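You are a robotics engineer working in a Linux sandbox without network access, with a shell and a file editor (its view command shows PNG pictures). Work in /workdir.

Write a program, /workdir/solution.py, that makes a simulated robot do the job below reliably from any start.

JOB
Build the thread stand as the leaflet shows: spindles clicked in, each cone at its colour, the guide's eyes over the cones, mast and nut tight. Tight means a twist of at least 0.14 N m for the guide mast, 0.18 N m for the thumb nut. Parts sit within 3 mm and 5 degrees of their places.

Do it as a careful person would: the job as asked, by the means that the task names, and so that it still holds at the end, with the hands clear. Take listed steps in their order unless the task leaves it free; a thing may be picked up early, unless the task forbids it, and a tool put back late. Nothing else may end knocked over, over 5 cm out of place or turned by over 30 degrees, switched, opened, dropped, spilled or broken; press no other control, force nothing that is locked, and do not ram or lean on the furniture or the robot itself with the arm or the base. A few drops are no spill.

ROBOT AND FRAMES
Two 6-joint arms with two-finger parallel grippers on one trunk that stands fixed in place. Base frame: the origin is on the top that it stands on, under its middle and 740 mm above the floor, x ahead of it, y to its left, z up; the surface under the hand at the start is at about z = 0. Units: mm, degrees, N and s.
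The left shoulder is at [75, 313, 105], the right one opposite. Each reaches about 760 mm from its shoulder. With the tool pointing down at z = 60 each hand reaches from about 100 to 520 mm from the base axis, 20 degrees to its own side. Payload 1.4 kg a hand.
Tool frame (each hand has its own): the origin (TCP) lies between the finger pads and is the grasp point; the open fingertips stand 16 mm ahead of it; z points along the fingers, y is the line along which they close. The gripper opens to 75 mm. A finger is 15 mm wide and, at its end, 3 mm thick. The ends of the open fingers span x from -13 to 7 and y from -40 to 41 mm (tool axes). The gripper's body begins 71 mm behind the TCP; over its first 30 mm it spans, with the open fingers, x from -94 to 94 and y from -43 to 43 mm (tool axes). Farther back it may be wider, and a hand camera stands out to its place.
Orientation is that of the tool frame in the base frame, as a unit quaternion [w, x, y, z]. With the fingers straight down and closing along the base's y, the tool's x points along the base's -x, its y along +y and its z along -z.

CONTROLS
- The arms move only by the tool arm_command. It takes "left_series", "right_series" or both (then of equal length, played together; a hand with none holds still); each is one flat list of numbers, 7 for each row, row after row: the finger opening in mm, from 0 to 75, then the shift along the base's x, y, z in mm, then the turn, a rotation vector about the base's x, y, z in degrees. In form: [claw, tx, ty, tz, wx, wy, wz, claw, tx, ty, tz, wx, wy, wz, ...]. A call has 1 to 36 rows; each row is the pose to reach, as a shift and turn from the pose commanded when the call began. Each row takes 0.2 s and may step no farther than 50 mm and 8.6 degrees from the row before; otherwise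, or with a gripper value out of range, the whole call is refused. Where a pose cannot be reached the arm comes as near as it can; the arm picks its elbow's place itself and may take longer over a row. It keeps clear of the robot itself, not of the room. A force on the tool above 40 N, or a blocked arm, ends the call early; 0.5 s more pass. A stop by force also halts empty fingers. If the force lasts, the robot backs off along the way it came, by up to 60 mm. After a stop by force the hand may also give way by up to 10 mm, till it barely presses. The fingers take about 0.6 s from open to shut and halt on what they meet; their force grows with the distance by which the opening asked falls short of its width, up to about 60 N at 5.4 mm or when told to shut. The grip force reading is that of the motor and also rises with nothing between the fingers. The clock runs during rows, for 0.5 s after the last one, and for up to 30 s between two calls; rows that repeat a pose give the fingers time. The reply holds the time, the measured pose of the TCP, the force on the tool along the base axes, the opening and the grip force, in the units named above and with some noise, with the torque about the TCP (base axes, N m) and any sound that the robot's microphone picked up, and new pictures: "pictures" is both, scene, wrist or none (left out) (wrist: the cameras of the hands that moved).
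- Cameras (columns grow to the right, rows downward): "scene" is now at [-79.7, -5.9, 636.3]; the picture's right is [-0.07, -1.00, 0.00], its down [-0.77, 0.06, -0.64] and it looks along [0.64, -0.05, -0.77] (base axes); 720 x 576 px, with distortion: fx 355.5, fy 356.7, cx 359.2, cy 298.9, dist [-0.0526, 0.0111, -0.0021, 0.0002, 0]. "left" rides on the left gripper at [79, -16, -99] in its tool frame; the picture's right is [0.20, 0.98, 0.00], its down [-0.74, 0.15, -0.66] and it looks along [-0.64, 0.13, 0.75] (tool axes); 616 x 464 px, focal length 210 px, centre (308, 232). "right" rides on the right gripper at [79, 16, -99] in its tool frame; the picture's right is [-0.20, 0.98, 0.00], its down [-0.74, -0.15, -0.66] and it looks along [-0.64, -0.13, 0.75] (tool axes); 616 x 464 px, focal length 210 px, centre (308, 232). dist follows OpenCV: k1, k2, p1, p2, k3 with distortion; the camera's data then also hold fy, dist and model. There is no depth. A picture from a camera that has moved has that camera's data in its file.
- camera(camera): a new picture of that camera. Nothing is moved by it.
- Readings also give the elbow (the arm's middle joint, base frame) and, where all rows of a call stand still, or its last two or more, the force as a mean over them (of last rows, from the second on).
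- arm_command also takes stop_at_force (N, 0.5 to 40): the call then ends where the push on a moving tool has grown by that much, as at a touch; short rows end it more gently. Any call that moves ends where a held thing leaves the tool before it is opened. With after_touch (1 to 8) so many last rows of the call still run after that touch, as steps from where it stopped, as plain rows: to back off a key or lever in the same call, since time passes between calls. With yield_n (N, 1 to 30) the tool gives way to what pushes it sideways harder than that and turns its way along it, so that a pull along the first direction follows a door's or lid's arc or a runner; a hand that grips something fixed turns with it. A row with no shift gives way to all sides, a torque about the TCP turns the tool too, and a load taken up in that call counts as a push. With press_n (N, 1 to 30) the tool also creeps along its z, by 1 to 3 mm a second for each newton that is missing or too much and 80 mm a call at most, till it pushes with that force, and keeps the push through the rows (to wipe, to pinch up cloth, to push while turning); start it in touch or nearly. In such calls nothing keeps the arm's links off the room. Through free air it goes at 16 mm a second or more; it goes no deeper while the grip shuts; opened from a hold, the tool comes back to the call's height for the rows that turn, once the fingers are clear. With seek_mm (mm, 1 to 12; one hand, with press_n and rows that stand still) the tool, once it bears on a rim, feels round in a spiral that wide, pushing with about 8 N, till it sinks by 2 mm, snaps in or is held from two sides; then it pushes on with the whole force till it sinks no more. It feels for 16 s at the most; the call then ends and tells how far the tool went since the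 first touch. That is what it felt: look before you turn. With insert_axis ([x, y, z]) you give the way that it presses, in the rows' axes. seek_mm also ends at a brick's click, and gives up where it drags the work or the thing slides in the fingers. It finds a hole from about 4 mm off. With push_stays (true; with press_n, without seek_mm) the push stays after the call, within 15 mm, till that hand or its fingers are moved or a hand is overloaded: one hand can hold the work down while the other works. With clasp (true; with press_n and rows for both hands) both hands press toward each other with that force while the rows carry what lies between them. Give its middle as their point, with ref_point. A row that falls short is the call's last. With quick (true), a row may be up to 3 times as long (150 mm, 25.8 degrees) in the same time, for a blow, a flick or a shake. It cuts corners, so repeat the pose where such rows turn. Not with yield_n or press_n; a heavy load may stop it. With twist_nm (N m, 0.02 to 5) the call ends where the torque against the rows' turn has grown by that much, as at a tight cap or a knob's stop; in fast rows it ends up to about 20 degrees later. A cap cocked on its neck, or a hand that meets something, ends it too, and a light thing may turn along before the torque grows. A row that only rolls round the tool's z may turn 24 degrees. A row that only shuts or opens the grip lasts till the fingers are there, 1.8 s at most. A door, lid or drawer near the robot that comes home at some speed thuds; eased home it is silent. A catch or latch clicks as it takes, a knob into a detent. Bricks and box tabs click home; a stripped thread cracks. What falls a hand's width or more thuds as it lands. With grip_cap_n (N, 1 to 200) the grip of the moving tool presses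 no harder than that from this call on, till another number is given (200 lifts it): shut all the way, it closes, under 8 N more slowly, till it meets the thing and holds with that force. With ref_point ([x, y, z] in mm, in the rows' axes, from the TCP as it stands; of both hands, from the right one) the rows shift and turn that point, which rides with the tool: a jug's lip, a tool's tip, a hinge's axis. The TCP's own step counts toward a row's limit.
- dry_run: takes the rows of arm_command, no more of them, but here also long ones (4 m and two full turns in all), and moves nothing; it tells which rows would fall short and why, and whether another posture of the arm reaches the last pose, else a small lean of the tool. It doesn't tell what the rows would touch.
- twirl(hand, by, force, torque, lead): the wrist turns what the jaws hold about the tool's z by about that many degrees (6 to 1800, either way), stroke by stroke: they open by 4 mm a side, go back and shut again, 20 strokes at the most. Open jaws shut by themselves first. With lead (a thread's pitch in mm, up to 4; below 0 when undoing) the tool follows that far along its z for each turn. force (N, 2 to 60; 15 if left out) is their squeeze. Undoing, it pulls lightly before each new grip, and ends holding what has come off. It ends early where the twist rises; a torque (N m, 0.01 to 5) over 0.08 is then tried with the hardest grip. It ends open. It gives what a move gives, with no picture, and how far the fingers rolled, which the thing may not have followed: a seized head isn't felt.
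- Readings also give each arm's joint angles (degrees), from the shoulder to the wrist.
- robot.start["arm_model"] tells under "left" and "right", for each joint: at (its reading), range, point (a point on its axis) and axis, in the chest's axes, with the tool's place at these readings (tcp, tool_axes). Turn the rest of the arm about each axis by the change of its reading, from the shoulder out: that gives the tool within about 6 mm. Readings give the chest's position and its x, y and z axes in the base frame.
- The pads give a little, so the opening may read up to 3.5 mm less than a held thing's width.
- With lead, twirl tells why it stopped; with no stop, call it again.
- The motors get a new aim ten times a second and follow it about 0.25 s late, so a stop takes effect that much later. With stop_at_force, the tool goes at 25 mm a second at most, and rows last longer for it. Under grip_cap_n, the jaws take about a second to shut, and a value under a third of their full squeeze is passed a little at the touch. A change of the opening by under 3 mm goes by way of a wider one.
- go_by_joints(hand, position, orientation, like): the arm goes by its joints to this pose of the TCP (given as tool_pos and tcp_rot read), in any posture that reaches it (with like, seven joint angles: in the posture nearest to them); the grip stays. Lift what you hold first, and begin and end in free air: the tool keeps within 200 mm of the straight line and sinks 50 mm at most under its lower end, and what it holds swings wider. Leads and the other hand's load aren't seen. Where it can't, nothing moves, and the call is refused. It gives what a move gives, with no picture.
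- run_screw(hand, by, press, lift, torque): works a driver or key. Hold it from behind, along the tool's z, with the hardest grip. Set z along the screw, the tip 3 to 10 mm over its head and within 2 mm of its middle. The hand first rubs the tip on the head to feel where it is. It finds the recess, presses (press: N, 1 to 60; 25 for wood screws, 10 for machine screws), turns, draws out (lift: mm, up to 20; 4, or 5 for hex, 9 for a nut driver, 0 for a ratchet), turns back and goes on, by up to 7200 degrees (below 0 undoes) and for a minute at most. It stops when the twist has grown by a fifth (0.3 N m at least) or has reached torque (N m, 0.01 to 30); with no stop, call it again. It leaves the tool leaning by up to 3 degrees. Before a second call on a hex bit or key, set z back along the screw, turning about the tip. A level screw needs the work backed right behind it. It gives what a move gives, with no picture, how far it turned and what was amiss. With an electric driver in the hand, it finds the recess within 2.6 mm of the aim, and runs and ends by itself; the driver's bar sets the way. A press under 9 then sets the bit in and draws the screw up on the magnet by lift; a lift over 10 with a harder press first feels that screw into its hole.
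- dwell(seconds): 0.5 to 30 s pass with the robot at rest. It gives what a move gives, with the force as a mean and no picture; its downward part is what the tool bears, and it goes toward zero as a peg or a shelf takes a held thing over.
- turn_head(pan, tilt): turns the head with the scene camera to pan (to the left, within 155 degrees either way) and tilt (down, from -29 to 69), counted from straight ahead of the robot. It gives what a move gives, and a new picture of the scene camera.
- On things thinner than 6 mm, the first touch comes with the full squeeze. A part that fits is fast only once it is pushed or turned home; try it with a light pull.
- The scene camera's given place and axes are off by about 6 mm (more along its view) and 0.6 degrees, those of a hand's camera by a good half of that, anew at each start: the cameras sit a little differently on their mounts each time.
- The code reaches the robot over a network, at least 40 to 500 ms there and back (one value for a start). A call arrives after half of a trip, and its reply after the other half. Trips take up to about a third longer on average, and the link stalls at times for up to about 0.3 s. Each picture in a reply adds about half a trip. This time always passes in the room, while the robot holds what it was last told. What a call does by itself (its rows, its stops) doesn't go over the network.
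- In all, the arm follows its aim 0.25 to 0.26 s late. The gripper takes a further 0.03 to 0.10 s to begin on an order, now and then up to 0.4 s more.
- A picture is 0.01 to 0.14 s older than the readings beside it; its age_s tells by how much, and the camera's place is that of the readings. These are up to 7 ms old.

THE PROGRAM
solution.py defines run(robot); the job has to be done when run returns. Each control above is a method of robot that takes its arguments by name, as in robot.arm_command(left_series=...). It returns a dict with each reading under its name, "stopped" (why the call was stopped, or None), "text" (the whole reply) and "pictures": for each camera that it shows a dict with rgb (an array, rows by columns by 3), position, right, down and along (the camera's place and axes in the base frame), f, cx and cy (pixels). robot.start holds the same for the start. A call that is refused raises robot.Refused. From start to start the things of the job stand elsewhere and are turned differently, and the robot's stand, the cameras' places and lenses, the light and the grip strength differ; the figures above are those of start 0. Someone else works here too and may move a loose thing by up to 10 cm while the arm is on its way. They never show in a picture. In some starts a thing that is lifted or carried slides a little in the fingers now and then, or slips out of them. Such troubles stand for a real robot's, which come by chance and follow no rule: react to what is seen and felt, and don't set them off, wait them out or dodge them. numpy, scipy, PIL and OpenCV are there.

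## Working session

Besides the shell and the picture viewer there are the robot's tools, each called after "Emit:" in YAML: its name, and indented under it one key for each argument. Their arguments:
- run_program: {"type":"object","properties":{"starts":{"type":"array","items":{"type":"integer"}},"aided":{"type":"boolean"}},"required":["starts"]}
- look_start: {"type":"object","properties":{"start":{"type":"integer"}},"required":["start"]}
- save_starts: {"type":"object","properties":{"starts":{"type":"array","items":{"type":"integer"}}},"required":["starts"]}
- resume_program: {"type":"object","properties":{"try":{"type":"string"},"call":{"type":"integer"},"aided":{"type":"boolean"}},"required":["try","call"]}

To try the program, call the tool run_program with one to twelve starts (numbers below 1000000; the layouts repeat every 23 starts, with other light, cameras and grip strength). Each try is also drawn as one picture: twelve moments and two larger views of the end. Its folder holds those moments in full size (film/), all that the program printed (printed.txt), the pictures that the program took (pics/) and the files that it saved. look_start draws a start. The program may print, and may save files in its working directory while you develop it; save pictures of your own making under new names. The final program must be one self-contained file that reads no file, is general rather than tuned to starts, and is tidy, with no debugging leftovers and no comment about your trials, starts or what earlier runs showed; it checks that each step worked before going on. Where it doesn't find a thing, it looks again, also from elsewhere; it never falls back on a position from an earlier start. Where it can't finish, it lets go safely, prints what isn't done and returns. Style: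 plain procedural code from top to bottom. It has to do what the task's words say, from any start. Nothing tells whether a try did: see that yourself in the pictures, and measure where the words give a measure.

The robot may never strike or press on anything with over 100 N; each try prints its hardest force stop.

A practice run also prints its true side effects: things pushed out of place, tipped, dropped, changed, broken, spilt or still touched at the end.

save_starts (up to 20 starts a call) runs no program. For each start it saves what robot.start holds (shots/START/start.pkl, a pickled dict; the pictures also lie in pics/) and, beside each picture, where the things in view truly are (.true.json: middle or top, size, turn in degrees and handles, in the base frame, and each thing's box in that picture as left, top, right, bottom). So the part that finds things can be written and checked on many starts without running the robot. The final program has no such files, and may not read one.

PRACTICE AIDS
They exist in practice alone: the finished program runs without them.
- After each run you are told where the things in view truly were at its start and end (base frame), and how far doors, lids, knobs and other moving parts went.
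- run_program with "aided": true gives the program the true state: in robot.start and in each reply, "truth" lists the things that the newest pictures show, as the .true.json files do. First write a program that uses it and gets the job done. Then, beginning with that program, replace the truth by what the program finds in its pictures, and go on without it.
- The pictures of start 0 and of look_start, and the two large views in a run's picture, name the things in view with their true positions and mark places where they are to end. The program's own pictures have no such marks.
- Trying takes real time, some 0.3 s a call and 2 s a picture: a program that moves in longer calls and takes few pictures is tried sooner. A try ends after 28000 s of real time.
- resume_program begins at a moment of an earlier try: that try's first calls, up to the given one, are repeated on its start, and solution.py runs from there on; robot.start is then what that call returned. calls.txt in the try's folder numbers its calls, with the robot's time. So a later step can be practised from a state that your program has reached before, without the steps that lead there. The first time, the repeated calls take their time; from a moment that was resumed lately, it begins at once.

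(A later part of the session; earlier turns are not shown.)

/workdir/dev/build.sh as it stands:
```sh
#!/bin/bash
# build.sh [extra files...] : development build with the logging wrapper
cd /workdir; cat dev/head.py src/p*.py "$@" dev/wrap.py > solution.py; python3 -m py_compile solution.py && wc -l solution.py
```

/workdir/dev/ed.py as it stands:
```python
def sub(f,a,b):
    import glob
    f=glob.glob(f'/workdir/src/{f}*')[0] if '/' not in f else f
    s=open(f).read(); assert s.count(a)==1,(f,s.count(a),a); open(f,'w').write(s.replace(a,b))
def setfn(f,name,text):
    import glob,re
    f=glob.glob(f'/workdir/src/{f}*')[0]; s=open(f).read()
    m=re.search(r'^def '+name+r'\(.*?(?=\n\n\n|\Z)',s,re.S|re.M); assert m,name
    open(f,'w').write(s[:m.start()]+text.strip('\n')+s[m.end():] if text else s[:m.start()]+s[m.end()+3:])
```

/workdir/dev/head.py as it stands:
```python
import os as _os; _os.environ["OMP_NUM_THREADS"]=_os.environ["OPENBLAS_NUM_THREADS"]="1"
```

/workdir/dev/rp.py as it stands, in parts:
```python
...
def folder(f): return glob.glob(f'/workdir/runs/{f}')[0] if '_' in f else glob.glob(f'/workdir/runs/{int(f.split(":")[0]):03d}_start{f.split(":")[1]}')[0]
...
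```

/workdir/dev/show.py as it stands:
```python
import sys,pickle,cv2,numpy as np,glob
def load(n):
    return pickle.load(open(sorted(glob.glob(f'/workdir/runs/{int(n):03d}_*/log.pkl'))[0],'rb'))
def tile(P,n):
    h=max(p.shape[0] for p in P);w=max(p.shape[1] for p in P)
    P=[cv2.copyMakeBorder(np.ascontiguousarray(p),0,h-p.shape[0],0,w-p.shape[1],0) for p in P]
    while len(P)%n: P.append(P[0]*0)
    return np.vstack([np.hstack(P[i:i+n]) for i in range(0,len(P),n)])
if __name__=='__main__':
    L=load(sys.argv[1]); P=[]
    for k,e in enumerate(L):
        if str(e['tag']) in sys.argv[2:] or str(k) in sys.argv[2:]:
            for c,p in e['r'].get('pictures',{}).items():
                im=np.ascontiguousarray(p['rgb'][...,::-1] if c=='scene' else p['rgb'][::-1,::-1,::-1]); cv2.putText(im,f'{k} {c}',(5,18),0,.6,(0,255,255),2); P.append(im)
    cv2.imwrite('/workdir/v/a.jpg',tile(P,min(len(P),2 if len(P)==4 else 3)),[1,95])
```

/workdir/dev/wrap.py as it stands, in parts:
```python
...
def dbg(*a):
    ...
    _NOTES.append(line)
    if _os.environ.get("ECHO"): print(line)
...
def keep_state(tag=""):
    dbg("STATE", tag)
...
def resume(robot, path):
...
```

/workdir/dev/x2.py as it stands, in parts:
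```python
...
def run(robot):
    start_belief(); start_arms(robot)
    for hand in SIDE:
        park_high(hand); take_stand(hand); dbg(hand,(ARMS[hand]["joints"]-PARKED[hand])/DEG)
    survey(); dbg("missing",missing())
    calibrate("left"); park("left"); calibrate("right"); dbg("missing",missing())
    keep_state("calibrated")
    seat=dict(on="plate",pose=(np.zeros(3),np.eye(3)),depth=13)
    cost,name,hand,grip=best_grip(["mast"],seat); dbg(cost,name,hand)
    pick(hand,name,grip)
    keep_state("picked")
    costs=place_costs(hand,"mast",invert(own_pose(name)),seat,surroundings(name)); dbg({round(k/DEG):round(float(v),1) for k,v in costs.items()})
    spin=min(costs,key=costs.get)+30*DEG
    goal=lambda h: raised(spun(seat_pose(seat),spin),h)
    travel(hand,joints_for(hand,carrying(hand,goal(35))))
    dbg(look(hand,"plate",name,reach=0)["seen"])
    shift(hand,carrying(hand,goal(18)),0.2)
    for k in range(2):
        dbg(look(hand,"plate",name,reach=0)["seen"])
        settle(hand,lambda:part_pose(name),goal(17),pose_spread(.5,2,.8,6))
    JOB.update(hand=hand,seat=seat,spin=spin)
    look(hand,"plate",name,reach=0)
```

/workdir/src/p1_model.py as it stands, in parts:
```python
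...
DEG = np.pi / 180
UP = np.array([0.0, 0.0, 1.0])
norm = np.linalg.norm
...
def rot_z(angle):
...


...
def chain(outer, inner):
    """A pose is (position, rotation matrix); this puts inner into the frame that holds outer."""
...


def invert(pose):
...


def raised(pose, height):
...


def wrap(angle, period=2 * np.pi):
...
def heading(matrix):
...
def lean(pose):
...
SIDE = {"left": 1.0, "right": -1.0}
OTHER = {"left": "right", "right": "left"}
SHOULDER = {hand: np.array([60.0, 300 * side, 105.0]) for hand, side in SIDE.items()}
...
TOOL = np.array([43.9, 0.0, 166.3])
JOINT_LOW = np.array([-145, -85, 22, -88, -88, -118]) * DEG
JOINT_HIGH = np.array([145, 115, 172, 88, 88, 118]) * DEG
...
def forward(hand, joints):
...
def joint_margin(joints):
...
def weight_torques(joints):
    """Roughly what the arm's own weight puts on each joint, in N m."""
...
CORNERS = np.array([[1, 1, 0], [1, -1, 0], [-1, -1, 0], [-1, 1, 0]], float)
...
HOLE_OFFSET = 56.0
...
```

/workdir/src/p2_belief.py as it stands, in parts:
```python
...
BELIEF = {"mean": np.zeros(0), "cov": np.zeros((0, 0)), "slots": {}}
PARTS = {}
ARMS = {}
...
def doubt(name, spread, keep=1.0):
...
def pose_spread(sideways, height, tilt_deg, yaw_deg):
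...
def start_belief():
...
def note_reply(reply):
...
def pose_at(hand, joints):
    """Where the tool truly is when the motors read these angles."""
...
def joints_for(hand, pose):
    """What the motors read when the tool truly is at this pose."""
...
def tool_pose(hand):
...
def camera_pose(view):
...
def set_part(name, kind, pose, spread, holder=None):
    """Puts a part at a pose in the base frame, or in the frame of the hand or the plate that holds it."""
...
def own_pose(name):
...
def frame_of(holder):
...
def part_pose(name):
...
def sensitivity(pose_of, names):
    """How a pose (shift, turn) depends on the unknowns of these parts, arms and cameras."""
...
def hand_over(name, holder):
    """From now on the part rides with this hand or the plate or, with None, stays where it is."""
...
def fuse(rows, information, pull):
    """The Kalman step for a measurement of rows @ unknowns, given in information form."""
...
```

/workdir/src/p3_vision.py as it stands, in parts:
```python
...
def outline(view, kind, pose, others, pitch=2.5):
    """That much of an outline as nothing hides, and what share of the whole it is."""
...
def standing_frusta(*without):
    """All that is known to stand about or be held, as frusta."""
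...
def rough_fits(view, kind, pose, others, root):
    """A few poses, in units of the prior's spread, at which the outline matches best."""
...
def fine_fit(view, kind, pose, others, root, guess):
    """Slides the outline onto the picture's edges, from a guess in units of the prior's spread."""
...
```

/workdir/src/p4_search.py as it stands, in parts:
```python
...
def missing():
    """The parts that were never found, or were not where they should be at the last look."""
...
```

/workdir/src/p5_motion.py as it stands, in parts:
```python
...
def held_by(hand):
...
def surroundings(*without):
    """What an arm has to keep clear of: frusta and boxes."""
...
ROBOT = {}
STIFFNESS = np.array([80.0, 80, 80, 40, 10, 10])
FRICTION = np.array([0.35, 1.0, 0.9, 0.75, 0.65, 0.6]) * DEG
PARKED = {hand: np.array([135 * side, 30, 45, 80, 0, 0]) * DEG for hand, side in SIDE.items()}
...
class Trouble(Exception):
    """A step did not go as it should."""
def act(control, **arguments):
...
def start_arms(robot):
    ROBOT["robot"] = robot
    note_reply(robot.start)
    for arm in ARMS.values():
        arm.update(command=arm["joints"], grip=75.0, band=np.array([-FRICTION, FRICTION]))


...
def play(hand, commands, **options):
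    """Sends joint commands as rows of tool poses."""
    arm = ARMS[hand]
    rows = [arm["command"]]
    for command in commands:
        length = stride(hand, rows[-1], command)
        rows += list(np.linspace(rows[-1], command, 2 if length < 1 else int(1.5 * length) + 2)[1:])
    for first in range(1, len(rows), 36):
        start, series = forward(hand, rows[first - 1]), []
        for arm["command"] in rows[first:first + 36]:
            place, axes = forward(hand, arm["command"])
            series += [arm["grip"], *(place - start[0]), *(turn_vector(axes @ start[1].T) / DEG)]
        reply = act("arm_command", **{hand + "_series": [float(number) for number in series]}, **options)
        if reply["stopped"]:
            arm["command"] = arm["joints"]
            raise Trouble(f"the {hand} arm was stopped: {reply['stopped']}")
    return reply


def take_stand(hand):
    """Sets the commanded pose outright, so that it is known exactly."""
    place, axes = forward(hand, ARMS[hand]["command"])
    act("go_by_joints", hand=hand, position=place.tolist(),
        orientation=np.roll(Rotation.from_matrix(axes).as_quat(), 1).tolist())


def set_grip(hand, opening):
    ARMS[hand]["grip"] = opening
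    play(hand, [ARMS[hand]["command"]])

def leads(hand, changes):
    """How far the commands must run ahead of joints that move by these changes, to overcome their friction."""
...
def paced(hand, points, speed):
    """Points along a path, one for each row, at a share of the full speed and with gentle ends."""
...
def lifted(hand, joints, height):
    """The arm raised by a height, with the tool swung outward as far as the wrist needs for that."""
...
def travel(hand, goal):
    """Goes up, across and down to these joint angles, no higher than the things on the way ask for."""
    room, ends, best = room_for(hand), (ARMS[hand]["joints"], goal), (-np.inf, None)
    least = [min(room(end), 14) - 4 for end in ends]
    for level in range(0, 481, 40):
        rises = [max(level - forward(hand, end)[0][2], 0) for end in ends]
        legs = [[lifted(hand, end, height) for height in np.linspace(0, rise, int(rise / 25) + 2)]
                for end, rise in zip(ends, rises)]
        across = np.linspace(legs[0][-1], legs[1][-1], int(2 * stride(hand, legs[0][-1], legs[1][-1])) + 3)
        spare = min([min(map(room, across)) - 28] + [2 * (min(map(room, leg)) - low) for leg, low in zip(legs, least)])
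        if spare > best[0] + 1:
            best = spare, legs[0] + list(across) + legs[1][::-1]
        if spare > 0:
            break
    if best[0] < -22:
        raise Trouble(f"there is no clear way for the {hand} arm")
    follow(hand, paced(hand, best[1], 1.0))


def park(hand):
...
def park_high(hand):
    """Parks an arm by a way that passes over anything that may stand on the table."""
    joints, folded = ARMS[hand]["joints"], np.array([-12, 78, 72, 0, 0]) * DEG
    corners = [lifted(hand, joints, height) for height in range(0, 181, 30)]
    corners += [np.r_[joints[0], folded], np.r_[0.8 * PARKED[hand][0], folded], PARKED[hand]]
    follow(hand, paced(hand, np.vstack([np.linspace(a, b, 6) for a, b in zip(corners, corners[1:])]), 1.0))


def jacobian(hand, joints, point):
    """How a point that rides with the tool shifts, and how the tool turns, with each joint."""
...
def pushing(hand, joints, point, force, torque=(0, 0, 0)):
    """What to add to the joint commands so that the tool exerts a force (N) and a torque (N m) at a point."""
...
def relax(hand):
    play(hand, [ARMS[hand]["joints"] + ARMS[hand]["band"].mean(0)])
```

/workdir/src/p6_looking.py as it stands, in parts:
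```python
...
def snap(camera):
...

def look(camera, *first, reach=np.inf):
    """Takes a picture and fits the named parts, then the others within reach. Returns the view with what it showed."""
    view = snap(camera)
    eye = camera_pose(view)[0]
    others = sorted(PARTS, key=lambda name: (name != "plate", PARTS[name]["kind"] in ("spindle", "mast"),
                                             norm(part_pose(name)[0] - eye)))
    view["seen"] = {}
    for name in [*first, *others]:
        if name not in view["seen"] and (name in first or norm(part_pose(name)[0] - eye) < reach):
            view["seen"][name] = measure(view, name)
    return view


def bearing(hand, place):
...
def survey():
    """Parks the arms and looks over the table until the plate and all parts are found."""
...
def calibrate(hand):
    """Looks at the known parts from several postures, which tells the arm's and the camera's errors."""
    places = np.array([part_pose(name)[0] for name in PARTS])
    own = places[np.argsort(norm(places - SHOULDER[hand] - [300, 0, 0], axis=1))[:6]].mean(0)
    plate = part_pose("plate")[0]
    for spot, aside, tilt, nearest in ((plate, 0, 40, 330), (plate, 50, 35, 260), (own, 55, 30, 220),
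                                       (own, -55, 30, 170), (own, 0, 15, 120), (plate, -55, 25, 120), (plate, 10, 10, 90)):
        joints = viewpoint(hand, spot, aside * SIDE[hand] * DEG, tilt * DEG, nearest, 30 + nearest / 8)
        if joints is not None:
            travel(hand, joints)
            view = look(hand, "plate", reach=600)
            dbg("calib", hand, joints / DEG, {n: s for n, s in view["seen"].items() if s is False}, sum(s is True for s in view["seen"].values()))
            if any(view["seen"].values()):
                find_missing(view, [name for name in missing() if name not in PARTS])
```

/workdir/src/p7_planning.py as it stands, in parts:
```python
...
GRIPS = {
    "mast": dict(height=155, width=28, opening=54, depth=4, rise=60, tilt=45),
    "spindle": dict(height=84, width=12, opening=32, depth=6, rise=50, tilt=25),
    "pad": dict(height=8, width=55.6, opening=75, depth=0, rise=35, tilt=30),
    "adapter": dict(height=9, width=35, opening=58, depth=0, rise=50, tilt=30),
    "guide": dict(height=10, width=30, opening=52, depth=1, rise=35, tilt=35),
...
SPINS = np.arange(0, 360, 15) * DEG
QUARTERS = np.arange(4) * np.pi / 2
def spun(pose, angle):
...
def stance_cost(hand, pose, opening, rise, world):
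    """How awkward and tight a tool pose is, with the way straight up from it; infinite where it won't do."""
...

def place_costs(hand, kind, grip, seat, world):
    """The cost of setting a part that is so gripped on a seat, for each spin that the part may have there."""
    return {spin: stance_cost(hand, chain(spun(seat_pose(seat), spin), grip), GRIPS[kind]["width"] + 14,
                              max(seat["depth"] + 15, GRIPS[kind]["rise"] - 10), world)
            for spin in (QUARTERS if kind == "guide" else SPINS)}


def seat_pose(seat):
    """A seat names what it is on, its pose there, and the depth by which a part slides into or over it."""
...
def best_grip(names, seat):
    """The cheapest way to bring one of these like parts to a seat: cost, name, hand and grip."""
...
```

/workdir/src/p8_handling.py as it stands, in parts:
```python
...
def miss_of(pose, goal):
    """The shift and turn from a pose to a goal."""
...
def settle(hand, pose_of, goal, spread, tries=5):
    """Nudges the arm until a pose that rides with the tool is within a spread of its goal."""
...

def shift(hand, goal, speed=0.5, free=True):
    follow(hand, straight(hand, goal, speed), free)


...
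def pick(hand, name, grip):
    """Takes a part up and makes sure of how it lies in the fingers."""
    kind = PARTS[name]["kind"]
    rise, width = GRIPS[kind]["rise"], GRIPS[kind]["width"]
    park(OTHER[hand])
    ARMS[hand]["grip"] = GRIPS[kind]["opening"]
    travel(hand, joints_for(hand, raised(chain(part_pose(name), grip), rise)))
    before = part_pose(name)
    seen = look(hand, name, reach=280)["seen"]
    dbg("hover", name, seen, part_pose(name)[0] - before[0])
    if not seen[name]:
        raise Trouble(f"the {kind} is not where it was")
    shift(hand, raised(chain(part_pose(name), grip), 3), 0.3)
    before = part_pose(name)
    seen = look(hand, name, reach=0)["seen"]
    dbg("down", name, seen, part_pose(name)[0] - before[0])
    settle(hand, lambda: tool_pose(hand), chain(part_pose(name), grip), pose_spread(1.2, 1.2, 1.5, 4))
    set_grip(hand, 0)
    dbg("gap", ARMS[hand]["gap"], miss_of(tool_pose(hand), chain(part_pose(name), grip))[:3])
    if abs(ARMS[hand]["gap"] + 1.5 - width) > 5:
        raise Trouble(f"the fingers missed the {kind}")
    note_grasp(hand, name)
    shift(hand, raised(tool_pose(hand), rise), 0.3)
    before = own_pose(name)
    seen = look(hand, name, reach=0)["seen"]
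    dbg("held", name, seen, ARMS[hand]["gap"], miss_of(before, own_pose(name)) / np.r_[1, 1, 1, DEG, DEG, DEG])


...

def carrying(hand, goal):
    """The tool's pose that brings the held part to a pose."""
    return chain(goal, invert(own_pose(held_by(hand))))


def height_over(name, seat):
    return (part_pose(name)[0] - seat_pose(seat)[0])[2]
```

Emit:
resume_program:
  try: "011_start0"
  call: 75

```text
start 0: the program ran to its end; ended at 419 s after 89 calls; force stops 0; side effects: none; picture: runs/012_start0/film.png
truly, at the start (base frame, mm): felt pad middle [177.0, 162.0, 5.0], turned -60.0 degrees; cone adapter middle [363.0, 368.0, 17.0], turned -119.0 degrees; red overlock cone middle [565.0, -216.0, 53.0], turned 169.0 degrees; felt pad middle [279.0, 229.0, 5.0], turned -56.0 degrees; cone adapter middle [436.0, 359.0, 17.0], turned 91.0 degrees; blue overlock cone middle [396.0, -340.0, 53.0], turned -42.0 degrees; felt pad middle [514.0, 158.0, 5.0], turned 83.0 degrees; cone adapter middle [521.0, 513.0, 17.0], turned -22.0 degrees; yellow overlock cone middle [535.0, -307.0, 53.0], turned 134.0 degrees; felt pad middle [399.0, 257.0, 5.0], turned 137.0 degrees; cone adapter middle [347.0, 444.0, 17.0], turned 1.0 degrees; green overlock cone middle [444.0, -235.0, 53.0], turned 74.0 degrees; thread guide middle [202.0, -180.0, 8.0], turned -75.0 degrees; spindle middle [501.0, 382.0, 62.0], turned -91.0 degrees; spindle middle [500.0, 338.0, 62.0], turned -91.0 degrees; spindle middle [499.0, 294.0, 62.0], turned -91.0 degrees
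truly, at the end (base frame, mm): felt pad middle [177.0, 162.0, 5.0], turned -60.0 degrees; cone adapter middle [363.0, 368.0, 17.0], turned -119.0 degrees; red overlock cone middle [565.0, -216.0, 53.0], turned 169.0 degrees; felt pad middle [279.0, 229.0, 5.0], turned -56.0 degrees; cone adapter middle [436.0, 359.0, 17.0], turned 91.0 degrees; blue overlock cone middle [396.0, -340.0, 53.0], turned -42.0 degrees; felt pad middle [514.0, 158.0, 5.0], turned 83.0 degrees; cone adapter middle [521.0, 513.0, 17.0], turned -22.0 degrees; yellow overlock cone middle [535.0, -307.0, 53.0], turned 134.0 degrees; felt pad middle [399.0, 257.0, 5.0], turned 137.0 degrees; cone adapter middle [347.0, 444.0, 17.0], turned 1.0 degrees; green overlock cone middle [444.0, -235.0, 53.0], turned 74.0 degrees; thread guide middle [202.0, -180.0, 8.0], turned -75.0 degrees; spindle middle [501.0, 382.0, 62.0], turned -91.0 degrees; spindle middle [500.0, 338.0, 62.0], turned -91.0 degrees; spindle middle [499.0, 294.0, 62.0], turned -91.0 degrees
calls 90 cpu 3 real 314
```

```bash
cd /workdir; d=$(ls -d runs/012*); cat $d/dbg.txt | grep -v STATE | cut -c1-200; tail -1 $d/calls.txt
```

```text
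[1] [-0.47 -0.36 -4.63]
[1] 104.64 18.64 142.64
[2] STOPPED stopped in row 3 (right hand): the torque grew by the amount asked; the commanded pose is now the measured one
[2] TEXT stopped in row 3 (right hand): the torque grew by the amount asked; the commanded pose is now the measured one
[2] stroke 0 from 104.64 lag 81.96 [ 0.2 -0.4 -0.8] [-0.19  0.37 -0.1 ] [ 1.35 -1.85  4.49] 26.30
[4]    mast [ 0.72 -2.1   3.8 ] [-0.07  0.26]
[8] stroke 1 from 142.68 lag 0.62 [-0.5 -3.9  1.6] [-0.07  0.08  0.06] [ 0.98 -0.57  3.29] 27.40
[11]    mast [ 0.68 -1.94  3.68] [-0.04  0.48]
[15] stroke 2 from 142.62 lag 0.66 [-1.1 -2.8  1.4] [-0.07  0.04  0.05] [-1.08 -0.91  3.44] 27.40
[18]    mast [ 0.64 -1.83  3.51] [0.   0.64]
[22] stroke 3 from 142.82 lag 0.65 [-1.2 -3.6  1.7] [-0.07  0.03  0.08] [-1.05 -1.16  2.14] 27.40
[25]    mast [ 0.64 -1.77  3.22] [-0.01  0.85]
[29] stroke 4 from 142.64 lag 0.32 [-0.6 -3.3  1.5] [-0.05  0.08  0.09] [ 0.32 -0.92  3.25] 27.40
[32]    mast [ 0.61 -1.62  2.99] [-0.06  1.  ]
[36] stroke 5 from 142.68 lag 0.22 [-1.1 -3.   0.8] [0.   0.06 0.07] [-0.47 -0.2   1.17] 27.00
[39]    mast [ 0.64 -1.56  2.85] [-0.11  1.36]
[43] stroke 6 from 142.79 lag 0.52 [-1.8 -3.3  1.5] [-0.05  0.07  0.06] [-1.04 -0.91  1.78] 26.60
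[46]    mast [ 0.6  -1.37  2.95] [-0.    1.21]
[50] stroke 7 from 142.61 lag 0.18 [-1.9 -3.9  1. ] [ 0.06 -0.04  0.06] [ 0.48 -0.5   2.06] 26.60
[53]    mast [ 0.59 -1.3   2.66] [-0.04  1.16]
[57] stroke 8 from 142.78 lag 0.39 [-1.4 -3.2  1.9] [0.01 0.04 0.08] [-0.88 -0.67  1.66] 26.60
[60]    mast [ 0.6  -1.23  2.34] [-0.07  1.27]
[64] stroke 9 from 142.67 lag 0.38 [-0.9 -3.8  0.2] [-0.04  0.07  0.06] [ 0.72 -0.54  1.99] 26.60
[67]    mast [ 0.59 -1.2   2.1 ] [-0.05  1.39]
[71] stroke 10 from 142.53 lag 0.66 [-0.5 -4.2  0.8] [-0.05  0.04  0.06] [-0.89 -0.68  0.68] 26.60
[74]    mast [ 0.65 -1.23  1.69] [-0.07  1.3 ]
[78] stroke 11 from 142.73 lag 0.44 [-1.6 -2.7  0.7] [-0.03  0.06  0.1 ] [ 0.2  -0.65  0.35] 27.00
[81]    mast [ 0.64 -1.14  1.04] [-0.2  1.9]
[85] STOPPED stopped in row 20 (right hand): the torque grew by the amount asked; the commanded pose is now the measured one
[85] TEXT stopped in row 20 (right hand): the torque grew by the amount asked; the commanded pose is now the measured one
[85] stroke 12 from 142.87 lag 26.19 [0.5 0.7 3.8] [ 0.2   0.   -0.15] [ 3.33 -2.21  0.89] 26.60
[87]    mast [ 0.69 -1.19  0.42] [-0.41  2.46]
164 418.8 s camera
```

```bash
cd /workdir/dev; python3 - <<'E'
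import glob,cv2,numpy as np
from show import tile
F=sorted(glob.glob('../runs/012*/pics/*left.png')); print(len(F))
I=[cv2.imread(f)[::-1,::-1] for f in F]
def red(i):
    i=i.astype(float); m=(i[...,2]>2.2*i[...,1])*(i[...,2]>60); m[:250]=0; m[300:]=0; m[:,300:]=0; y,x=np.nonzero(m); return x.mean().round(2),y.mean().round(2)
def blue(i):
    i=i.astype(float); m=(i[...,0]>1.5*i[...,2])*(i[...,0]>50); m[:215]=0; m[230:]=0; m[:,:315]=0;m[:,345:]=0; y,x=np.nonzero(m); return x.mean().round(2),y.mean().round(2)
for i in I: print(*red(i),*blue(i))
cv2.imwrite('../v/a.jpg',tile([I[0],I[-1],cv2.absdiff(I[0],I[-1])*2],3))
E
```

```text
15
267.35 270.95 330.0 221.95
267.27 271.07 330.0 221.95
267.2 271.06 329.82 221.95
267.12 271.09 329.62 221.95
267.17 271.12 329.62 221.95
267.03 271.11 329.62 221.95
266.99 271.07 329.62 221.95
267.03 271.11 329.62 221.95
266.91 271.22 329.62 221.95
266.98 271.14 329.62 221.95
266.86 271.19 329.62 221.95
266.93 271.17 329.62 221.95
266.86 271.19 329.62 221.95
266.93 271.17 329.62 221.95
266.83 271.15 329.62 221.95
```

View /workdir/v/a.jpg

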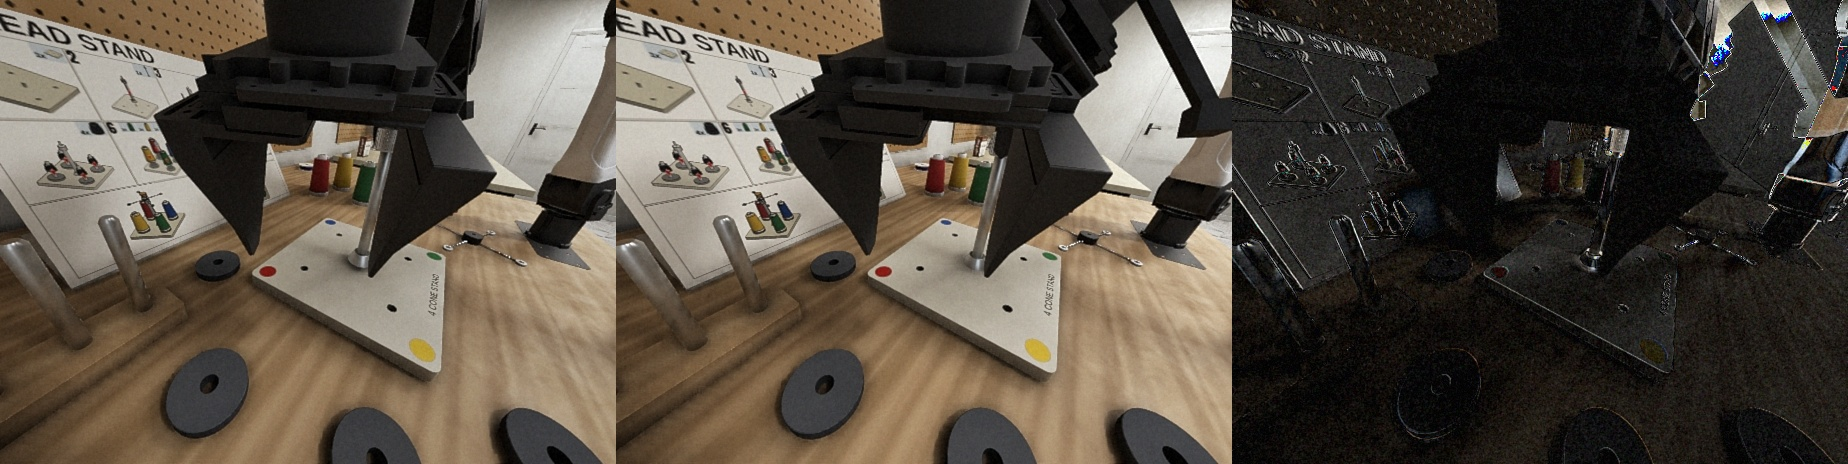

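```bash
cd /workdir; cat > dev/x3.py <<'E'
JOB={}
def run(robot):
    resume(robot,"/workdir/runs/012_start0/state_88.pkl")
    hand,seat=JOB["hand"],JOB["seat"]; arm=ARMS[hand]
    arm["command"]=arm["joints"]; arm["grip"]=0
    set_part("mast","mast",seat["pose"],pose_spread(.1,.1,.1,0),"plate")
    ref=tool_pose(hand); c=seat_pose(seat)[0]+155*UP
    for cap,ts in ((20,(.1,.2,.3,.4,.5,.6,.8,0)),(200,(.3,.5,.7,.9,1.1,1.4,1.8,2.4,0))):
        play(hand,[arm["command"]],grip_cap_n=cap)
        for t in ts:
          for rep in range(2):
            j=arm["joints"]; push=pushing(hand,j,c,0*UP,-t*UP); way=np.linalg.solve(jacobian(hand,j,c),[0,0,0,0,0,-1])
            play(hand,[j+push+leads(hand,way*(t>0))]*3)
            J=jacobian(hand,arm["joints"],c); w=np.linalg.solve(J.T,STIFFNESS*(arm["command"]-arm["joints"]-leads(hand,way*(t>0))))
            if rep: look("left","plate",reach=0)
            if rep: dbg(cap,t,"angle",miss_of(ref,tool_pose(hand))[5]/DEG,miss_of(ref,tool_pose(hand))[:3],"net",w[5],"read",arm["torque"][2],arm["gap"],"plate",heading(part_pose("plate")[1])/DEG)
            doubt("plate",pose_spread(1,0,0,1))
E
dev/build.sh dev/x3.py
```

```text
1455 solution.py
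```

Emit:
resume_program:
  try: "012_start0"
  call: 160

```text
start 0: the program ran to its end; ended at 480 s after 53 calls; force stops 0; side effects: ts mast is still touched; picture: runs/013_start0/film.png
truly, at the start (base frame, mm): felt pad middle [177.0, 162.0, 5.0], turned -60.0 degrees; cone adapter middle [363.0, 368.0, 17.0], turned -119.0 degrees; red overlock cone middle [565.0, -216.0, 53.0], turned 169.0 degrees; felt pad middle [279.0, 229.0, 5.0], turned -56.0 degrees; cone adapter middle [436.0, 359.0, 17.0], turned 91.0 degrees; blue overlock cone middle [396.0, -340.0, 53.0], turned -42.0 degrees; felt pad middle [514.0, 158.0, 5.0], turned 83.0 degrees; cone adapter middle [521.0, 513.0, 17.0], turned -22.0 degrees; yellow overlock cone middle [535.0, -307.0, 53.0], turned 134.0 degrees; felt pad middle [399.0, 257.0, 5.0], turned 137.0 degrees; cone adapter middle [347.0, 444.0, 17.0], turned 1.0 degrees; green overlock cone middle [444.0, -235.0, 53.0], turned 74.0 degrees; thread guide middle [202.0, -180.0, 8.0], turned -75.0 degrees; spindle middle [501.0, 382.0, 62.0], turned -91.0 degrees; spindle middle [500.0, 338.0, 62.0], turned -91.0 degrees; spindle middle [499.0, 294.0, 62.0], turned -91.0 degrees
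truly, at the end (base frame, mm): felt pad middle [177.0, 162.0, 5.0], turned -60.0 degrees; cone adapter middle [363.0, 368.0, 17.0], turned -119.0 degrees; red overlock cone middle [565.0, -216.0, 53.0], turned 169.0 degrees; felt pad middle [279.0, 229.0, 5.0], turned -56.0 degrees; cone adapter middle [436.0, 359.0, 17.0], turned 91.0 degrees; blue overlock cone middle [396.0, -340.0, 53.0], turned -42.0 degrees; felt pad middle [514.0, 158.0, 5.0], turned 83.0 degrees; cone adapter middle [521.0, 513.0, 17.0], turned -22.0 degrees; yellow overlock cone middle [535.0, -307.0, 53.0], turned 134.0 degrees; felt pad middle [399.0, 257.0, 5.0], turned 137.0 degrees; cone adapter middle [347.0, 444.0, 17.0], turned 1.0 degrees; green overlock cone middle [444.0, -235.0, 53.0], turned 74.0 degrees; thread guide middle [202.0, -180.0, 8.0], turned -75.0 degrees; spindle middle [501.0, 382.0, 62.0], turned -91.0 degrees; spindle middle [500.0, 338.0, 62.0], turned -91.0 degrees; spindle middle [499.0, 294.0, 62.0], turned -91.0 degrees
calls 54 cpu 3 real 115
```

```bash
cd /workdir; d=$(ls -d runs/013*); cat $d/dbg.txt | grep -v STATE | cut -c1-200; tail -1 $d/calls.txt
```

```text
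[4] 20 0.10 angle 0.29 [-0.62  1.06  0.01] net -0.03 read 0.03 26.60 plate 0.27
[7] 20 0.20 angle 0.21 [-0.61  1.07  0.07] net -0.20 read 0.06 26.60 plate 0.30
[10] 20 0.30 angle 0.16 [-0.53  1.04  0.04] net -0.16 read 0.12 26.60 plate 0.30
[13] 20 0.40 angle 0.13 [-0.44  0.88  0.09] net -0.40 read 0.16 26.60 plate 0.30
[16] 20 0.50 angle -0.03 [-0.27  0.57 -0.04] net -0.54 read 0.16 26.60 plate 0.30
[19] 20 0.60 angle -0.19 [ 0.17 -0.09 -0.49] net -0.73 read 0.15 26.60 plate 0.31
[22] 20 0.80 angle -0.74 [ 0.37 -0.12 -0.38] net -0.73 read 0.29 26.60 plate 0.29
[25] 20 0 angle 0.24 [-0.16  0.28 -0.35] net -0.53 read -0.08 26.60 plate 0.30
[29] 200 0.30 angle 0.15 [ 0.05  0.14 -0.44] net -0.25 read 0.01 26.30 plate 0.30
[32] 200 0.50 angle 0.13 [ 0.08  0.13 -0.56] net -0.50 read 0.19 26.30 plate 0.29
[35] 200 0.70 angle -0.03 [ 0.25 -0.17 -0.45] net -0.73 read 0.31 26.30 plate 0.30
[38] 200 0.90 angle -0.54 [ 0.5  -0.5  -0.46] net -0.90 read 0.28 26.30 plate 0.29
[41] 200 1.10 angle -1.54 [ 0.9  -0.69 -0.3 ] net -1.05 read 0.30 26.30 plate 0.29
[44] 200 1.40 angle -3.17 [ 1.41 -1.14 -0.24] net -0.98 read 0.51 26.30 plate 0.29
[47] 200 1.80 angle -4.01 [ 1.95 -1.52 -0.28] net -1.80 read 0.97 26.30 plate 0.30
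[50] 200 2.40 angle -8.07 [ 3.13 -1.92 -0.28] net -1.94 read 0.94 26.60 plate 0.30
[53] 200 0 angle -6.54 [ 1.33 -0.09  0.21] net -0.75 read -0.30 26.60 plate 0.29
213 479.5 s camera
```

```bash
cd /workdir/dev; cat > kp.py <<'E'
exec(open('lib.py').read())
import rp
X=[];Y=[]
for f in sys.argv[1:]:
    L=pickle.load(open(rp.folder(f)+'/log.pkl','rb')); start_belief(); BELIEF['mean'][:]=0
    for e in L[1:]:
        if e['name']!='arm_command' or not e['r'] or e['r']['stopped']: continue
        note_reply(e['r']); h='left' if 'left_series' in e['args'] else 'right'; a=ARMS[h]
        J=jacobian(h,a['joints'],tool_pose(h)[0]); X.append(e['cmd'][h]-a['joints']); Y.append(-J.T@np.r_[a['force']/1000,a['torque']])
X=np.array(X);Y=np.array(Y)
for j in range(6):
    k=np.polyfit(X[:,j],Y[:,j],1); print(j,k,np.std(Y[:,j]-np.polyval(k,X[:,j])),np.ptp(X[:,j])/DEG)
for x,y in list(zip(X,Y))[-14:]: print(x/DEG,y)
E
python3 kp.py 13:0
```

```text
0 [94.32 -0.22] 0.32878677964782393 2.056405964689659
1 [-23.36   1.26] 0.32762448296444363 1.131009316444079
2 [71.29  1.48] 0.39913801662581994 0.9009458904025208
3 [-90.34   0.84] 0.2609059972299125 0.5469887004181159
4 [ 5.94 -0.09] 0.10510855484444206 6.35424014340212
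5 [ 8.31 -0.29] 0.046714772573989295 8.78768677931385
[-0.13  1.14 -0.79  0.52  2.67  3.47] [-0.27  1.09  0.49 -0.16  0.15  0.22]
[-0.13  1.14 -0.81  0.58  2.76  3.68] [-0.42  0.81  0.6   0.13  0.2   0.19]
[-0.26  1.13 -0.79  0.5   3.26  4.2 ] [-0.62  0.83  0.44 -0.16  0.24  0.27]
[-0.31  1.15 -0.85  0.59  3.2   4.33] [-1.31  1.25  1.04  0.15  0.35  0.27]
[-0.41  1.06 -0.65  0.38  3.78  4.82] [-1.57  0.7   0.33 -0.3   0.46  0.35]
[-0.49  1.16 -0.86  0.59  3.69  4.94] [-1.08  0.24  0.16 -0.23  0.28  0.42]
[-0.69  1.14 -0.85  0.51  4.42  5.66] [-1.56  0.6   0.43 -0.25  0.27  0.55]
[-0.78  1.06 -0.68  0.39  4.41  6.04] [-1.22  0.88  0.84  0.03  0.3   0.6 ]
[-0.94  1.15 -0.85  0.61  5.71  7.85] [-1.85  0.64  0.45 -0.1   0.51  0.89]
[-0.98  1.17 -0.85  0.6   5.79  8.13] [-2.21  0.67  0.72  0.15  0.64  0.87]
[-1.65  1.17 -1.02  0.66  6.26  8.93] [-3.04  0.44  0.56  0.04  0.67  1.03]
[-1.8   1.12 -1.01  0.6   6.    8.68] [-2.54  0.78  0.81  0.1   0.44  1.02]
[-0.24  0.24 -0.12  0.26  0.15  0.78] [-0.83  1.39  1.72  0.76  0.04 -0.2 ]
[-0.07  0.22 -0.24  0.32  0.03  0.71] [-0.61  1.06  1.43  0.73 -0.   -0.27]
```

```bash
cd /workdir
cd dev; python3 - <<'E'
from ed import *
setfn('p3','measure','''
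def evidence(fit, cov):
    """The log likelihood of a fit under a prior of this covariance."""
    spread = np.eye(6) + cov @ fit["information"]
    return (fit["pull"] @ np.linalg.solve(spread, cov @ fit["pull"]) - np.linalg.slogdet(spread)[1]) / 2


def measure(view, name, least=0.45, loose=np.zeros(6)):
    """Fits a part to a picture and takes the fit in. True: seen, False: not there, None: not in view.

    With loose, the part may have slid by about that much; the fit itself tells whether it has.
    """
    part, pose, camera = PARTS[name], part_pose(name), camera_pose(view)
    others = standing_frusta(name)
    points, _, _, share = outline(view, part["kind"], pose, others)
    if len(points) < 12 or share < 0.15:
        return None
    rows = sensitivity(lambda: chain(camera, chain(invert(camera_pose(view)), part_pose(name))),
                       [name, view["camera"], part["holder"]])
    blur = np.diag(pose_spread(0.05 + 0.12 * norm(pose[0] - camera[0]) / view["lens"][0, 0], 0.2, 0.08, 0.08) ** 2)
    firm, slide = rows @ BELIEF["cov"] @ rows.T + blur, rows[:, BELIEF["slots"][name]] * loose
    root = np.linalg.cholesky(firm + slide @ slide.T)
    whiten = np.linalg.inv(root)
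    guesses = rough_fits(view, part["kind"], pose, others, root) + [np.zeros(6)] * bool(loose.any())
    fits = list(filter(None, (fine_fit(view, part["kind"], pose, others, root, guess) for guess in guesses)))
    if not fits:
        return None
    for fit in fits:
        fit["slid"] = evidence(fit, np.eye(6)) > evidence(fit, whiten @ firm @ whiten.T) + 6
    fit = max(fits, key=lambda fit: fit["snug"] + fit["score"] - 0.008 * fit["guess"] @ fit["guess"] - 0.03 * fit["slid"])
    view.setdefault("fits", {})[name] = f"{fit['snug']:.2f}/{fit['score']:.2f}/{share:.1f}/{norm(fit['guess']):.1f}" + " SLID" * bool(fit["slid"])  # dbg
    if fit["snug"] < least or fit["score"] < 0.7 * least or norm(fit["guess"]) > 6:
        if share < 0.5:
            return None
        part["misses"] += 1
        return False
    part["misses"] = 0
    if fit["slid"]:
        doubt(name, loose)
    soften = np.linalg.inv(np.eye(6) + fit["information"] @ whiten @ blur @ whiten.T)
    fuse(whiten @ rows, soften @ fit["information"], soften @ fit["pull"])
    return True
''')
sub('p5','arm.update(command=arm["joints"], grip=75.0, band=np.array([-FRICTION, FRICTION]))','arm.update(command=arm["joints"], grip=75.0, ease=np.zeros(6), friction=np.ones(6))')
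sub('p5','FRICTION = np.array([0.35, 1.0, 0.9, 0.75, 0.65, 0.6]) * DEG','FRICTION = np.array([0.4, 0.5, 0.45, 0.5, 0.75, 0.7]) * DEG\nLOAD_FRICTION = np.array([0, 0.07, 0.07, 0.35, 0.3, 0]) * DEG')
setfn('p5','leads','''
def leads(hand, joints, changes):
    """How far the commands must run ahead of joints that move by these changes, to overcome their friction."""
    arm = ARMS[hand]
    friction = arm["friction"] * (FRICTION + LOAD_FRICTION * abs(weight_torques(joints)))
    return arm["ease"] + friction * np.clip(changes / (0.003 * DEG), -1, 1)


def led(hand, path):
    """The commands that take the joints along a path."""
    changes = np.diff([ARMS[hand]["joints"], *path], axis=0)
    return [joints + leads(hand, joints, change) for joints, change in zip(path, changes)]
''')
setfn('p5','follow','''
def follow(hand, path, learn=True):
    """Leads the joints along a path, a point a row, and leaves them at ease. In free air it learns their friction."""
    arm, commands = ARMS[hand], led(hand, path)
    rest = path[-1] + arm["ease"]
    play(hand, commands + [commands[-1]] * 2 + [rest])
    if learn:
        way = np.sign(commands[-1] - rest) * (abs(commands[-1] - rest) > 0.2 * DEG)
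        short = np.clip(path[-1] - arm["joints"], -DEG, DEG) * abs(way)
        arm["ease"] = np.clip(arm["ease"] + 0.45 * short, -2 * DEG, 2 * DEG)
        arm["friction"] = np.clip(arm["friction"] + 0.12 * way * short / DEG, 0.5, 2)
''')
sub('p5','''    follow(hand, paced(hand, best[1], 1.0))
''','''    ARMS[hand]["ease"] *= 0.5
    follow(hand, paced(hand, best[1], 1.0), learn=False)
    take_stand(hand)
''')
sub('p5','''zip(corners, corners[1:])]), 1.0))
''','''zip(corners, corners[1:])]), 1.0), learn=False)
    take_stand(hand)
''')
sub('p5','ARMS[hand]["band"].mean(0)])','ARMS[hand]["ease"]])')
sub('p5','''            arm["command"] = arm["joints"]
            raise Trouble(f"the {hand} arm was stopped: {reply['stopped']}")
    return reply''','''            arm["command"] = arm["joints"]
            take_stand(hand)
            if "twist_nm" in options and "torque" in reply["stopped"]:
                break
            raise Trouble(f"the {hand} arm was stopped: {reply['stopped']}")
    return reply''')
setfn('p5','take_stand','''
def take_stand(hand):
    """Sets the commanded pose outright, as rows only ever add to it."""
    place, axes = forward(hand, ARMS[hand]["command"])
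    try:
        act("go_by_joints", hand=hand, position=place.tolist(),
            orientation=np.roll(Rotation.from_matrix(axes).as_quat(), 1).tolist())
    except ROBOT["robot"].Refused:
        pass
''')
setfn('p5','set_grip','''
def set_grip(hand, opening, force=200):
    ARMS[hand]["grip"] = opening
    play(hand, [ARMS[hand]["command"]], grip_cap_n=force)
''')
sub('p1','JOINT_LOW = np.array([-145, -85, 22,','JOINT_LOW = np.array([-145, -85, 26,')
sub('p6','''            view["seen"][name] = measure(view, name)
''','''            view["seen"][name] = measure(view, name, loose=looseness(name) * (name in first))
    dbg("  look", camera, " ".join(f"{n}:{'?YN'[[None, True, False].index(s)]}" + ("(" + view.get("fits", {}).get(n, "") + ")") * (n in first or s is False) for n, s in view["seen"].items() if s is not None or n in first))
''')
sub('p6','def look(','''def looseness(name):
    """How far a part may have slid or been nudged since the last look."""
    kind, holder = PARTS[name]["kind"], PARTS[name]["holder"]
    if holder in SIDE:
        return np.r_[3, 0.4, 3, np.array([1.5, 5, 1.5] if kind != "guide" else [4, 5, 4]) * DEG]
    if holder == "plate":
        return pose_spread(0, 0, 0, 4 * (kind == "guide"))
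    return pose_spread(1, 0.3, 4, 0) if kind == "spindle" else pose_spread(5, 0, 0, 3)


def look(''')
sub('p6','''            dbg("calib", hand, joints / DEG, {n: s for n, s in view["seen"].items() if s is False}, sum(s is True for s in view["seen"].values()))
''','')
setfn('p7','place_costs','''
def place_costs(hand, kind, grip, seat, world):
    """The cost of setting a part that is so gripped on a seat, for each spin that the part may have there."""
    return {spin: stance_cost(hand, chain(seat_pose(seat, seat["stop"], spin), grip), GRIPS[kind]["width"] + 14,
                              max(seat["entry"] - seat["stop"] + 15, GRIPS[kind]["rise"] - 10), world)
            for spin in (QUARTERS if kind == "guide" else SPINS)}
''')
setfn('p7','seat_pose','''
def seat_on(base, place, entry, stop=0.0):
    """Where a part belongs on a base. It meets its pin or hole at the height entry, and is let go at stop."""
    return dict(base=base, pose=(np.array(place, float), np.eye(3)), entry=entry, stop=stop)


def seat_pose(seat, height=0.0, spin=0.0):
    return raised(spun(chain(frame_of(seat["base"]), seat["pose"]), spin), height)
''')
s=open('/workdir/src/p8_handling.py').read()
s=s[:s.index('def carrying')]+'''def carrying(hand, goal):
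    """The tool's pose that brings the held part to a pose."""
    return chain(goal, invert(own_pose(held_by(hand))))


def height_over(name, seat):
    return (part_pose(name)[0] - seat_pose(seat)[0])[2]


def check_hold(hand, *also):
    """Makes sure that the part is still in the fingers, and sees how it lies there."""
    name = held_by(hand)
    if ARMS[hand]["gap"] < 4:
        raise Trouble(f"the {name} slipped out of the fingers")
    seen = look(hand, name, *also, reach=0)["seen"]
    if seen[name] is False:
        raise Trouble(f"the {name} has shifted in the fingers")


def insert(hand, name, seat, spread):
    """Carries the held part over its seat and lowers it into the hole or onto the pin."""
    kind, entry = PARTS[name]["kind"], seat["entry"]
    costs = place_costs(hand, kind, invert(own_pose(name)), seat, surroundings(name))
    spin = min(costs, key=costs.get)
    if costs[spin] == np.inf:
        raise Trouble(f"the {name} is held so that it can't be set in place")
    below = ["plate"] + [other for other, part in PARTS.items() if part["holder"] == "plate"
                         and norm((part_pose(other)[0] - seat_pose(seat)[0])[:2]) < 10]
    travel(hand, joints_for(hand, carrying(hand, seat_pose(seat, entry + 15, spin))))
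    check_hold(hand, *below)
    for attempt in range(10):
        shift(hand, carrying(hand, seat_pose(seat, entry + 4, spin)), 0.2)
        check_hold(hand, *below)
        aside = 0.6 * np.sqrt(max(attempt - 1, 0)) * rot_z(2.4 * attempt)[:, 0]
        place, axes = seat_pose(seat, 0, spin)
        goal = place + aside, axes
        settle(hand, lambda: part_pose(name), raised(goal, entry + 3), spread)
        for push in (8, 14):
            shift(hand, carrying(hand, raised(goal, entry - push)), 0.08, learn=False)
            dbg("  lowered", miss_of(seat_pose(seat, entry), part_pose(name))[:3], ARMS[hand]["force"])
            if height_over(name, seat) < entry - 3.5:
                check_hold(hand, *below)
                dbg("  lowered", miss_of(seat_pose(seat, entry), part_pose(name))[:3], lean(part_pose(name)) / DEG)
                if height_over(name, seat) < entry - 3:
                    return goal
    raise Trouble(f"the {name} does not go on")


def press(hand, point, force):
    """Presses straight down at a point for a moment. Returns the reply."""
    joints = ARMS[hand]["joints"]
    way = np.linalg.solve(jacobian(hand, joints, point), np.r_[-UP, 0, 0, 0])
    rest, push = joints + leads(hand, joints, way), pushing(hand, joints, point, -force * UP)
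    reply = play(hand, [rest + share * push for share in (0.2, 0.4, 0.6, 0.8, 1, 1)])
    dbg("  press", force, ARMS[hand]["force"], miss_of(pose_at(hand, joints), tool_pose(hand))[:3])
    relax(hand)
    return reply


def let_go(hand, name, holder):
    """Opens the fingers and draws them up, clear of the part."""
    grip = GRIPS[PARTS[name]["kind"]]
    if PARTS[name]["holder"] == hand:
        hand_over(name, holder)
    set_grip(hand, min(grip["width"] + 20, 75))
    joints = ARMS[hand]["joints"]
    follow(hand, paced(hand, [lifted(hand, joints, height) for height in np.linspace(0, grip["rise"], 6)], 0.4))


def confirm(hand, name, seat, spread):
    """Looks at a part that was let go, and tells how far it is from its seat."""
    yaw = heading(own_pose(name)[1])
    set_part(name, PARTS[name]["kind"], spun(seat["pose"], yaw), spread, seat["base"])
    seen = look(hand, "plate", name, reach=220)["seen"][name]
    miss = miss_of(seat_pose(seat, 0, yaw), part_pose(name))
    dbg("PLACED", name, seen, miss[:3], miss[3:] / DEG, wrap(heading(own_pose(name)[1]), np.pi / 2) / DEG)
    return miss


def click_in(hand, name, seat):
    goal = insert(hand, name, seat, pose_spread(0.6, 2.5, 1, 10))
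    shift(hand, carrying(hand, goal), 0.08, learn=False)
    for force in (6, 12, 18, 24):
        reply = press(hand, part_pose(name)[0], force)
        dbg("  depth", height_over(name, seat))
        check_hold(hand, "plate")
        dbg("  depth", height_over(name, seat))
        if "click" in reply["text"]:
            break
    let_go(hand, name, "plate")
    confirm(hand, name, seat, pose_spread(0.2, 2, 0.5, 0))


def slide_on(hand, name, seat):
    guide = PARTS[name]["kind"] == "guide"
    goal = insert(hand, name, seat, pose_spread(0.6, 2.5, 1.5, 1.5) if guide else pose_spread(1.1, 3, 2, 10))
    shift(hand, carrying(hand, raised(goal, seat["stop"] - 2)), 0.15, learn=False)
    dbg("  down", miss_of(seat_pose(seat, seat["stop"]), part_pose(name))[:3], ARMS[hand]["force"])
    check_hold(hand, "plate")
    dbg("  down", miss_of(seat_pose(seat, seat["stop"]), part_pose(name))[:3], lean(part_pose(name)) / DEG)
    let_go(hand, name, "plate")
    confirm(hand, name, seat, pose_spread(1, 3, 1, 3))


def screw_on(hand, name, seat):
    kind, arm = PARTS[name]["kind"], ARMS[hand]
    goal = insert(hand, name, seat, pose_spread(0.6, 2.5, 1, 10))
    shift(hand, carrying(hand, goal), 0.08, learn=False)
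    height, axes = height_over(name, seat), tool_pose(hand)[1]
    grip = invert(own_pose(name))
    grip = chain((np.zeros(3), rot_z(np.arctan2(grip[1][0, 1], grip[1][1, 1]))), grip)
    middle = bearing(hand, goal[0])
    hand_over(name, "plate")

    def joints_at(angle):
        return joints_for(hand, chain((goal[0] + height * UP, rot_z(angle)), grip))

    def angle_now():
        across = tool_pose(hand)[1][:, 1]
        return middle + wrap(np.arctan2(-across[0], across[1]) - middle)

    def arc(end, speed):
        return paced(hand, [joints_at(angle) for angle in np.linspace(angle_now(), end, 30)], speed)
    goal = seat_pose(seat)
    span = [angle for angle in middle + np.arange(-80, 81, 2) * DEG if joint_margin(joints_at(angle)) > 5 * DEG]
    dbg("screw", height, span[0] / DEG, span[-1] / DEG, angle_now() / DEG)
    for stroke in range(40):
        before, path = angle_now(), arc(span[0], 0.7)
        commands = [command + pushing(hand, joints, goal[0], -2 * UP) for command, joints in zip(led(hand, path), path)]
        reply = play(hand, commands + [commands[-1]], twist_nm=0.25)
        dbg("  stroke", stroke, (before - angle_now()) / DEG, reply[hand + "_wrist_torque"], miss_of(goal, chain(tool_pose(hand), invert(grip)))[:3], arm["gap"])
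        if not reply["stopped"]:
            relax(hand)
        set_grip(hand, GRIPS[kind]["width"] + 18)
        set_part(name, kind, raised(seat["pose"], height), pose_spread(0.2, 1, 0.2, 0), "plate")
        look(hand, *(["mast", "guide"] if kind == "nut" else []), name, "plate", reach=0)
        height = height_over(name, seat)
        dbg("  height", height, wrap(heading(own_pose("guide")[1]), np.pi / 2) / DEG)
        keep_state()
        if reply["stopped"] and stroke > 3:
            break
        follow(hand, arc(span[-1], 1))
        set_grip(hand, 0, 20)
    let_go(hand, name, "plate")
    confirm(hand, name, seat, pose_spread(0.2, 1, 0.2, 0))


'''
s=s.replace('speed=0.5, free=True','speed=0.5, learn=True').replace('speed), free)','speed), learn)').replace('dbg("hover", name, seen,','dbg("  hover",').replace('dbg("down", name, seen,','dbg("  down",').replace('dbg("held", name, seen,','dbg("  held",')
open('/workdir/src/p8_handling.py','w').write(s)
open('/workdir/src/p9_job.py','w').write('''# ------------------------------------------------------------------ the job

JOB = {}


def loose_parts(kind):
    return [name for name, part in PARTS.items() if part["kind"] == kind and part["holder"] is None]


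def install(kind, seat, fasten):
    for attempt in range(4):
        keep_state(f"{kind} {seat['pose'][0]}")
        cost, name, hand, grip = best_grip(loose_parts(kind), seat)
        dbg("PLAN", name, hand, cost, np.arctan2(-grip[1][2, 0], -grip[1][2, 2]) / DEG if name else None)
        if name is None:
            return
        try:
            pick(hand, name, grip)
            fasten(hand, name, seat)
            return
        except Trouble as trouble:
            print(trouble)
            dbg("TROUBLE", trouble)
            if held_by(hand):
                snap("scene"), snap(hand)
                raise
            set_grip(hand, GRIPS[kind]["opening"])
            survey()


def run(robot):
    start_belief()
    start_arms(robot)
    for hand in SIDE:
        park_high(hand)
    survey()
    for hand in SIDE:
        park(OTHER[hand])
        calibrate(hand)
    dbg("missing", missing())
    corners = sorted(HOLE_OFFSET * CORNERS, key=lambda corner: -norm(part_pose("plate")[0] + corner - SHOULDER["left"]))
    install("mast", seat_on("plate", (0, 0, 0), 13), screw_on)
    for corner in corners:
        install("spindle", seat_on("plate", corner - 12 * UP, 12), click_in)
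    for corner in corners:
        install("pad", seat_on("plate", corner, 94, 32), slide_on)
    for corner in corners:
        install("adapter", seat_on("plate", corner + 10 * UP, 84, 22), slide_on)
    for k in (0, 1, 3, 2):
        install(PARTS["plate"]["colours"][k], seat_on("plate", HOLE_OFFSET * CORNERS[k] + 10 * UP, 84), slide_on)
    install("guide", seat_on("plate", 165 * UP, 26), slide_on)
    install("nut", seat_on("plate", 181 * UP, 10), screw_on)
    for hand in SIDE:
        park(hand)
''')
E
cd ..; dev/build.sh
```

```text
1676 solution.py
```

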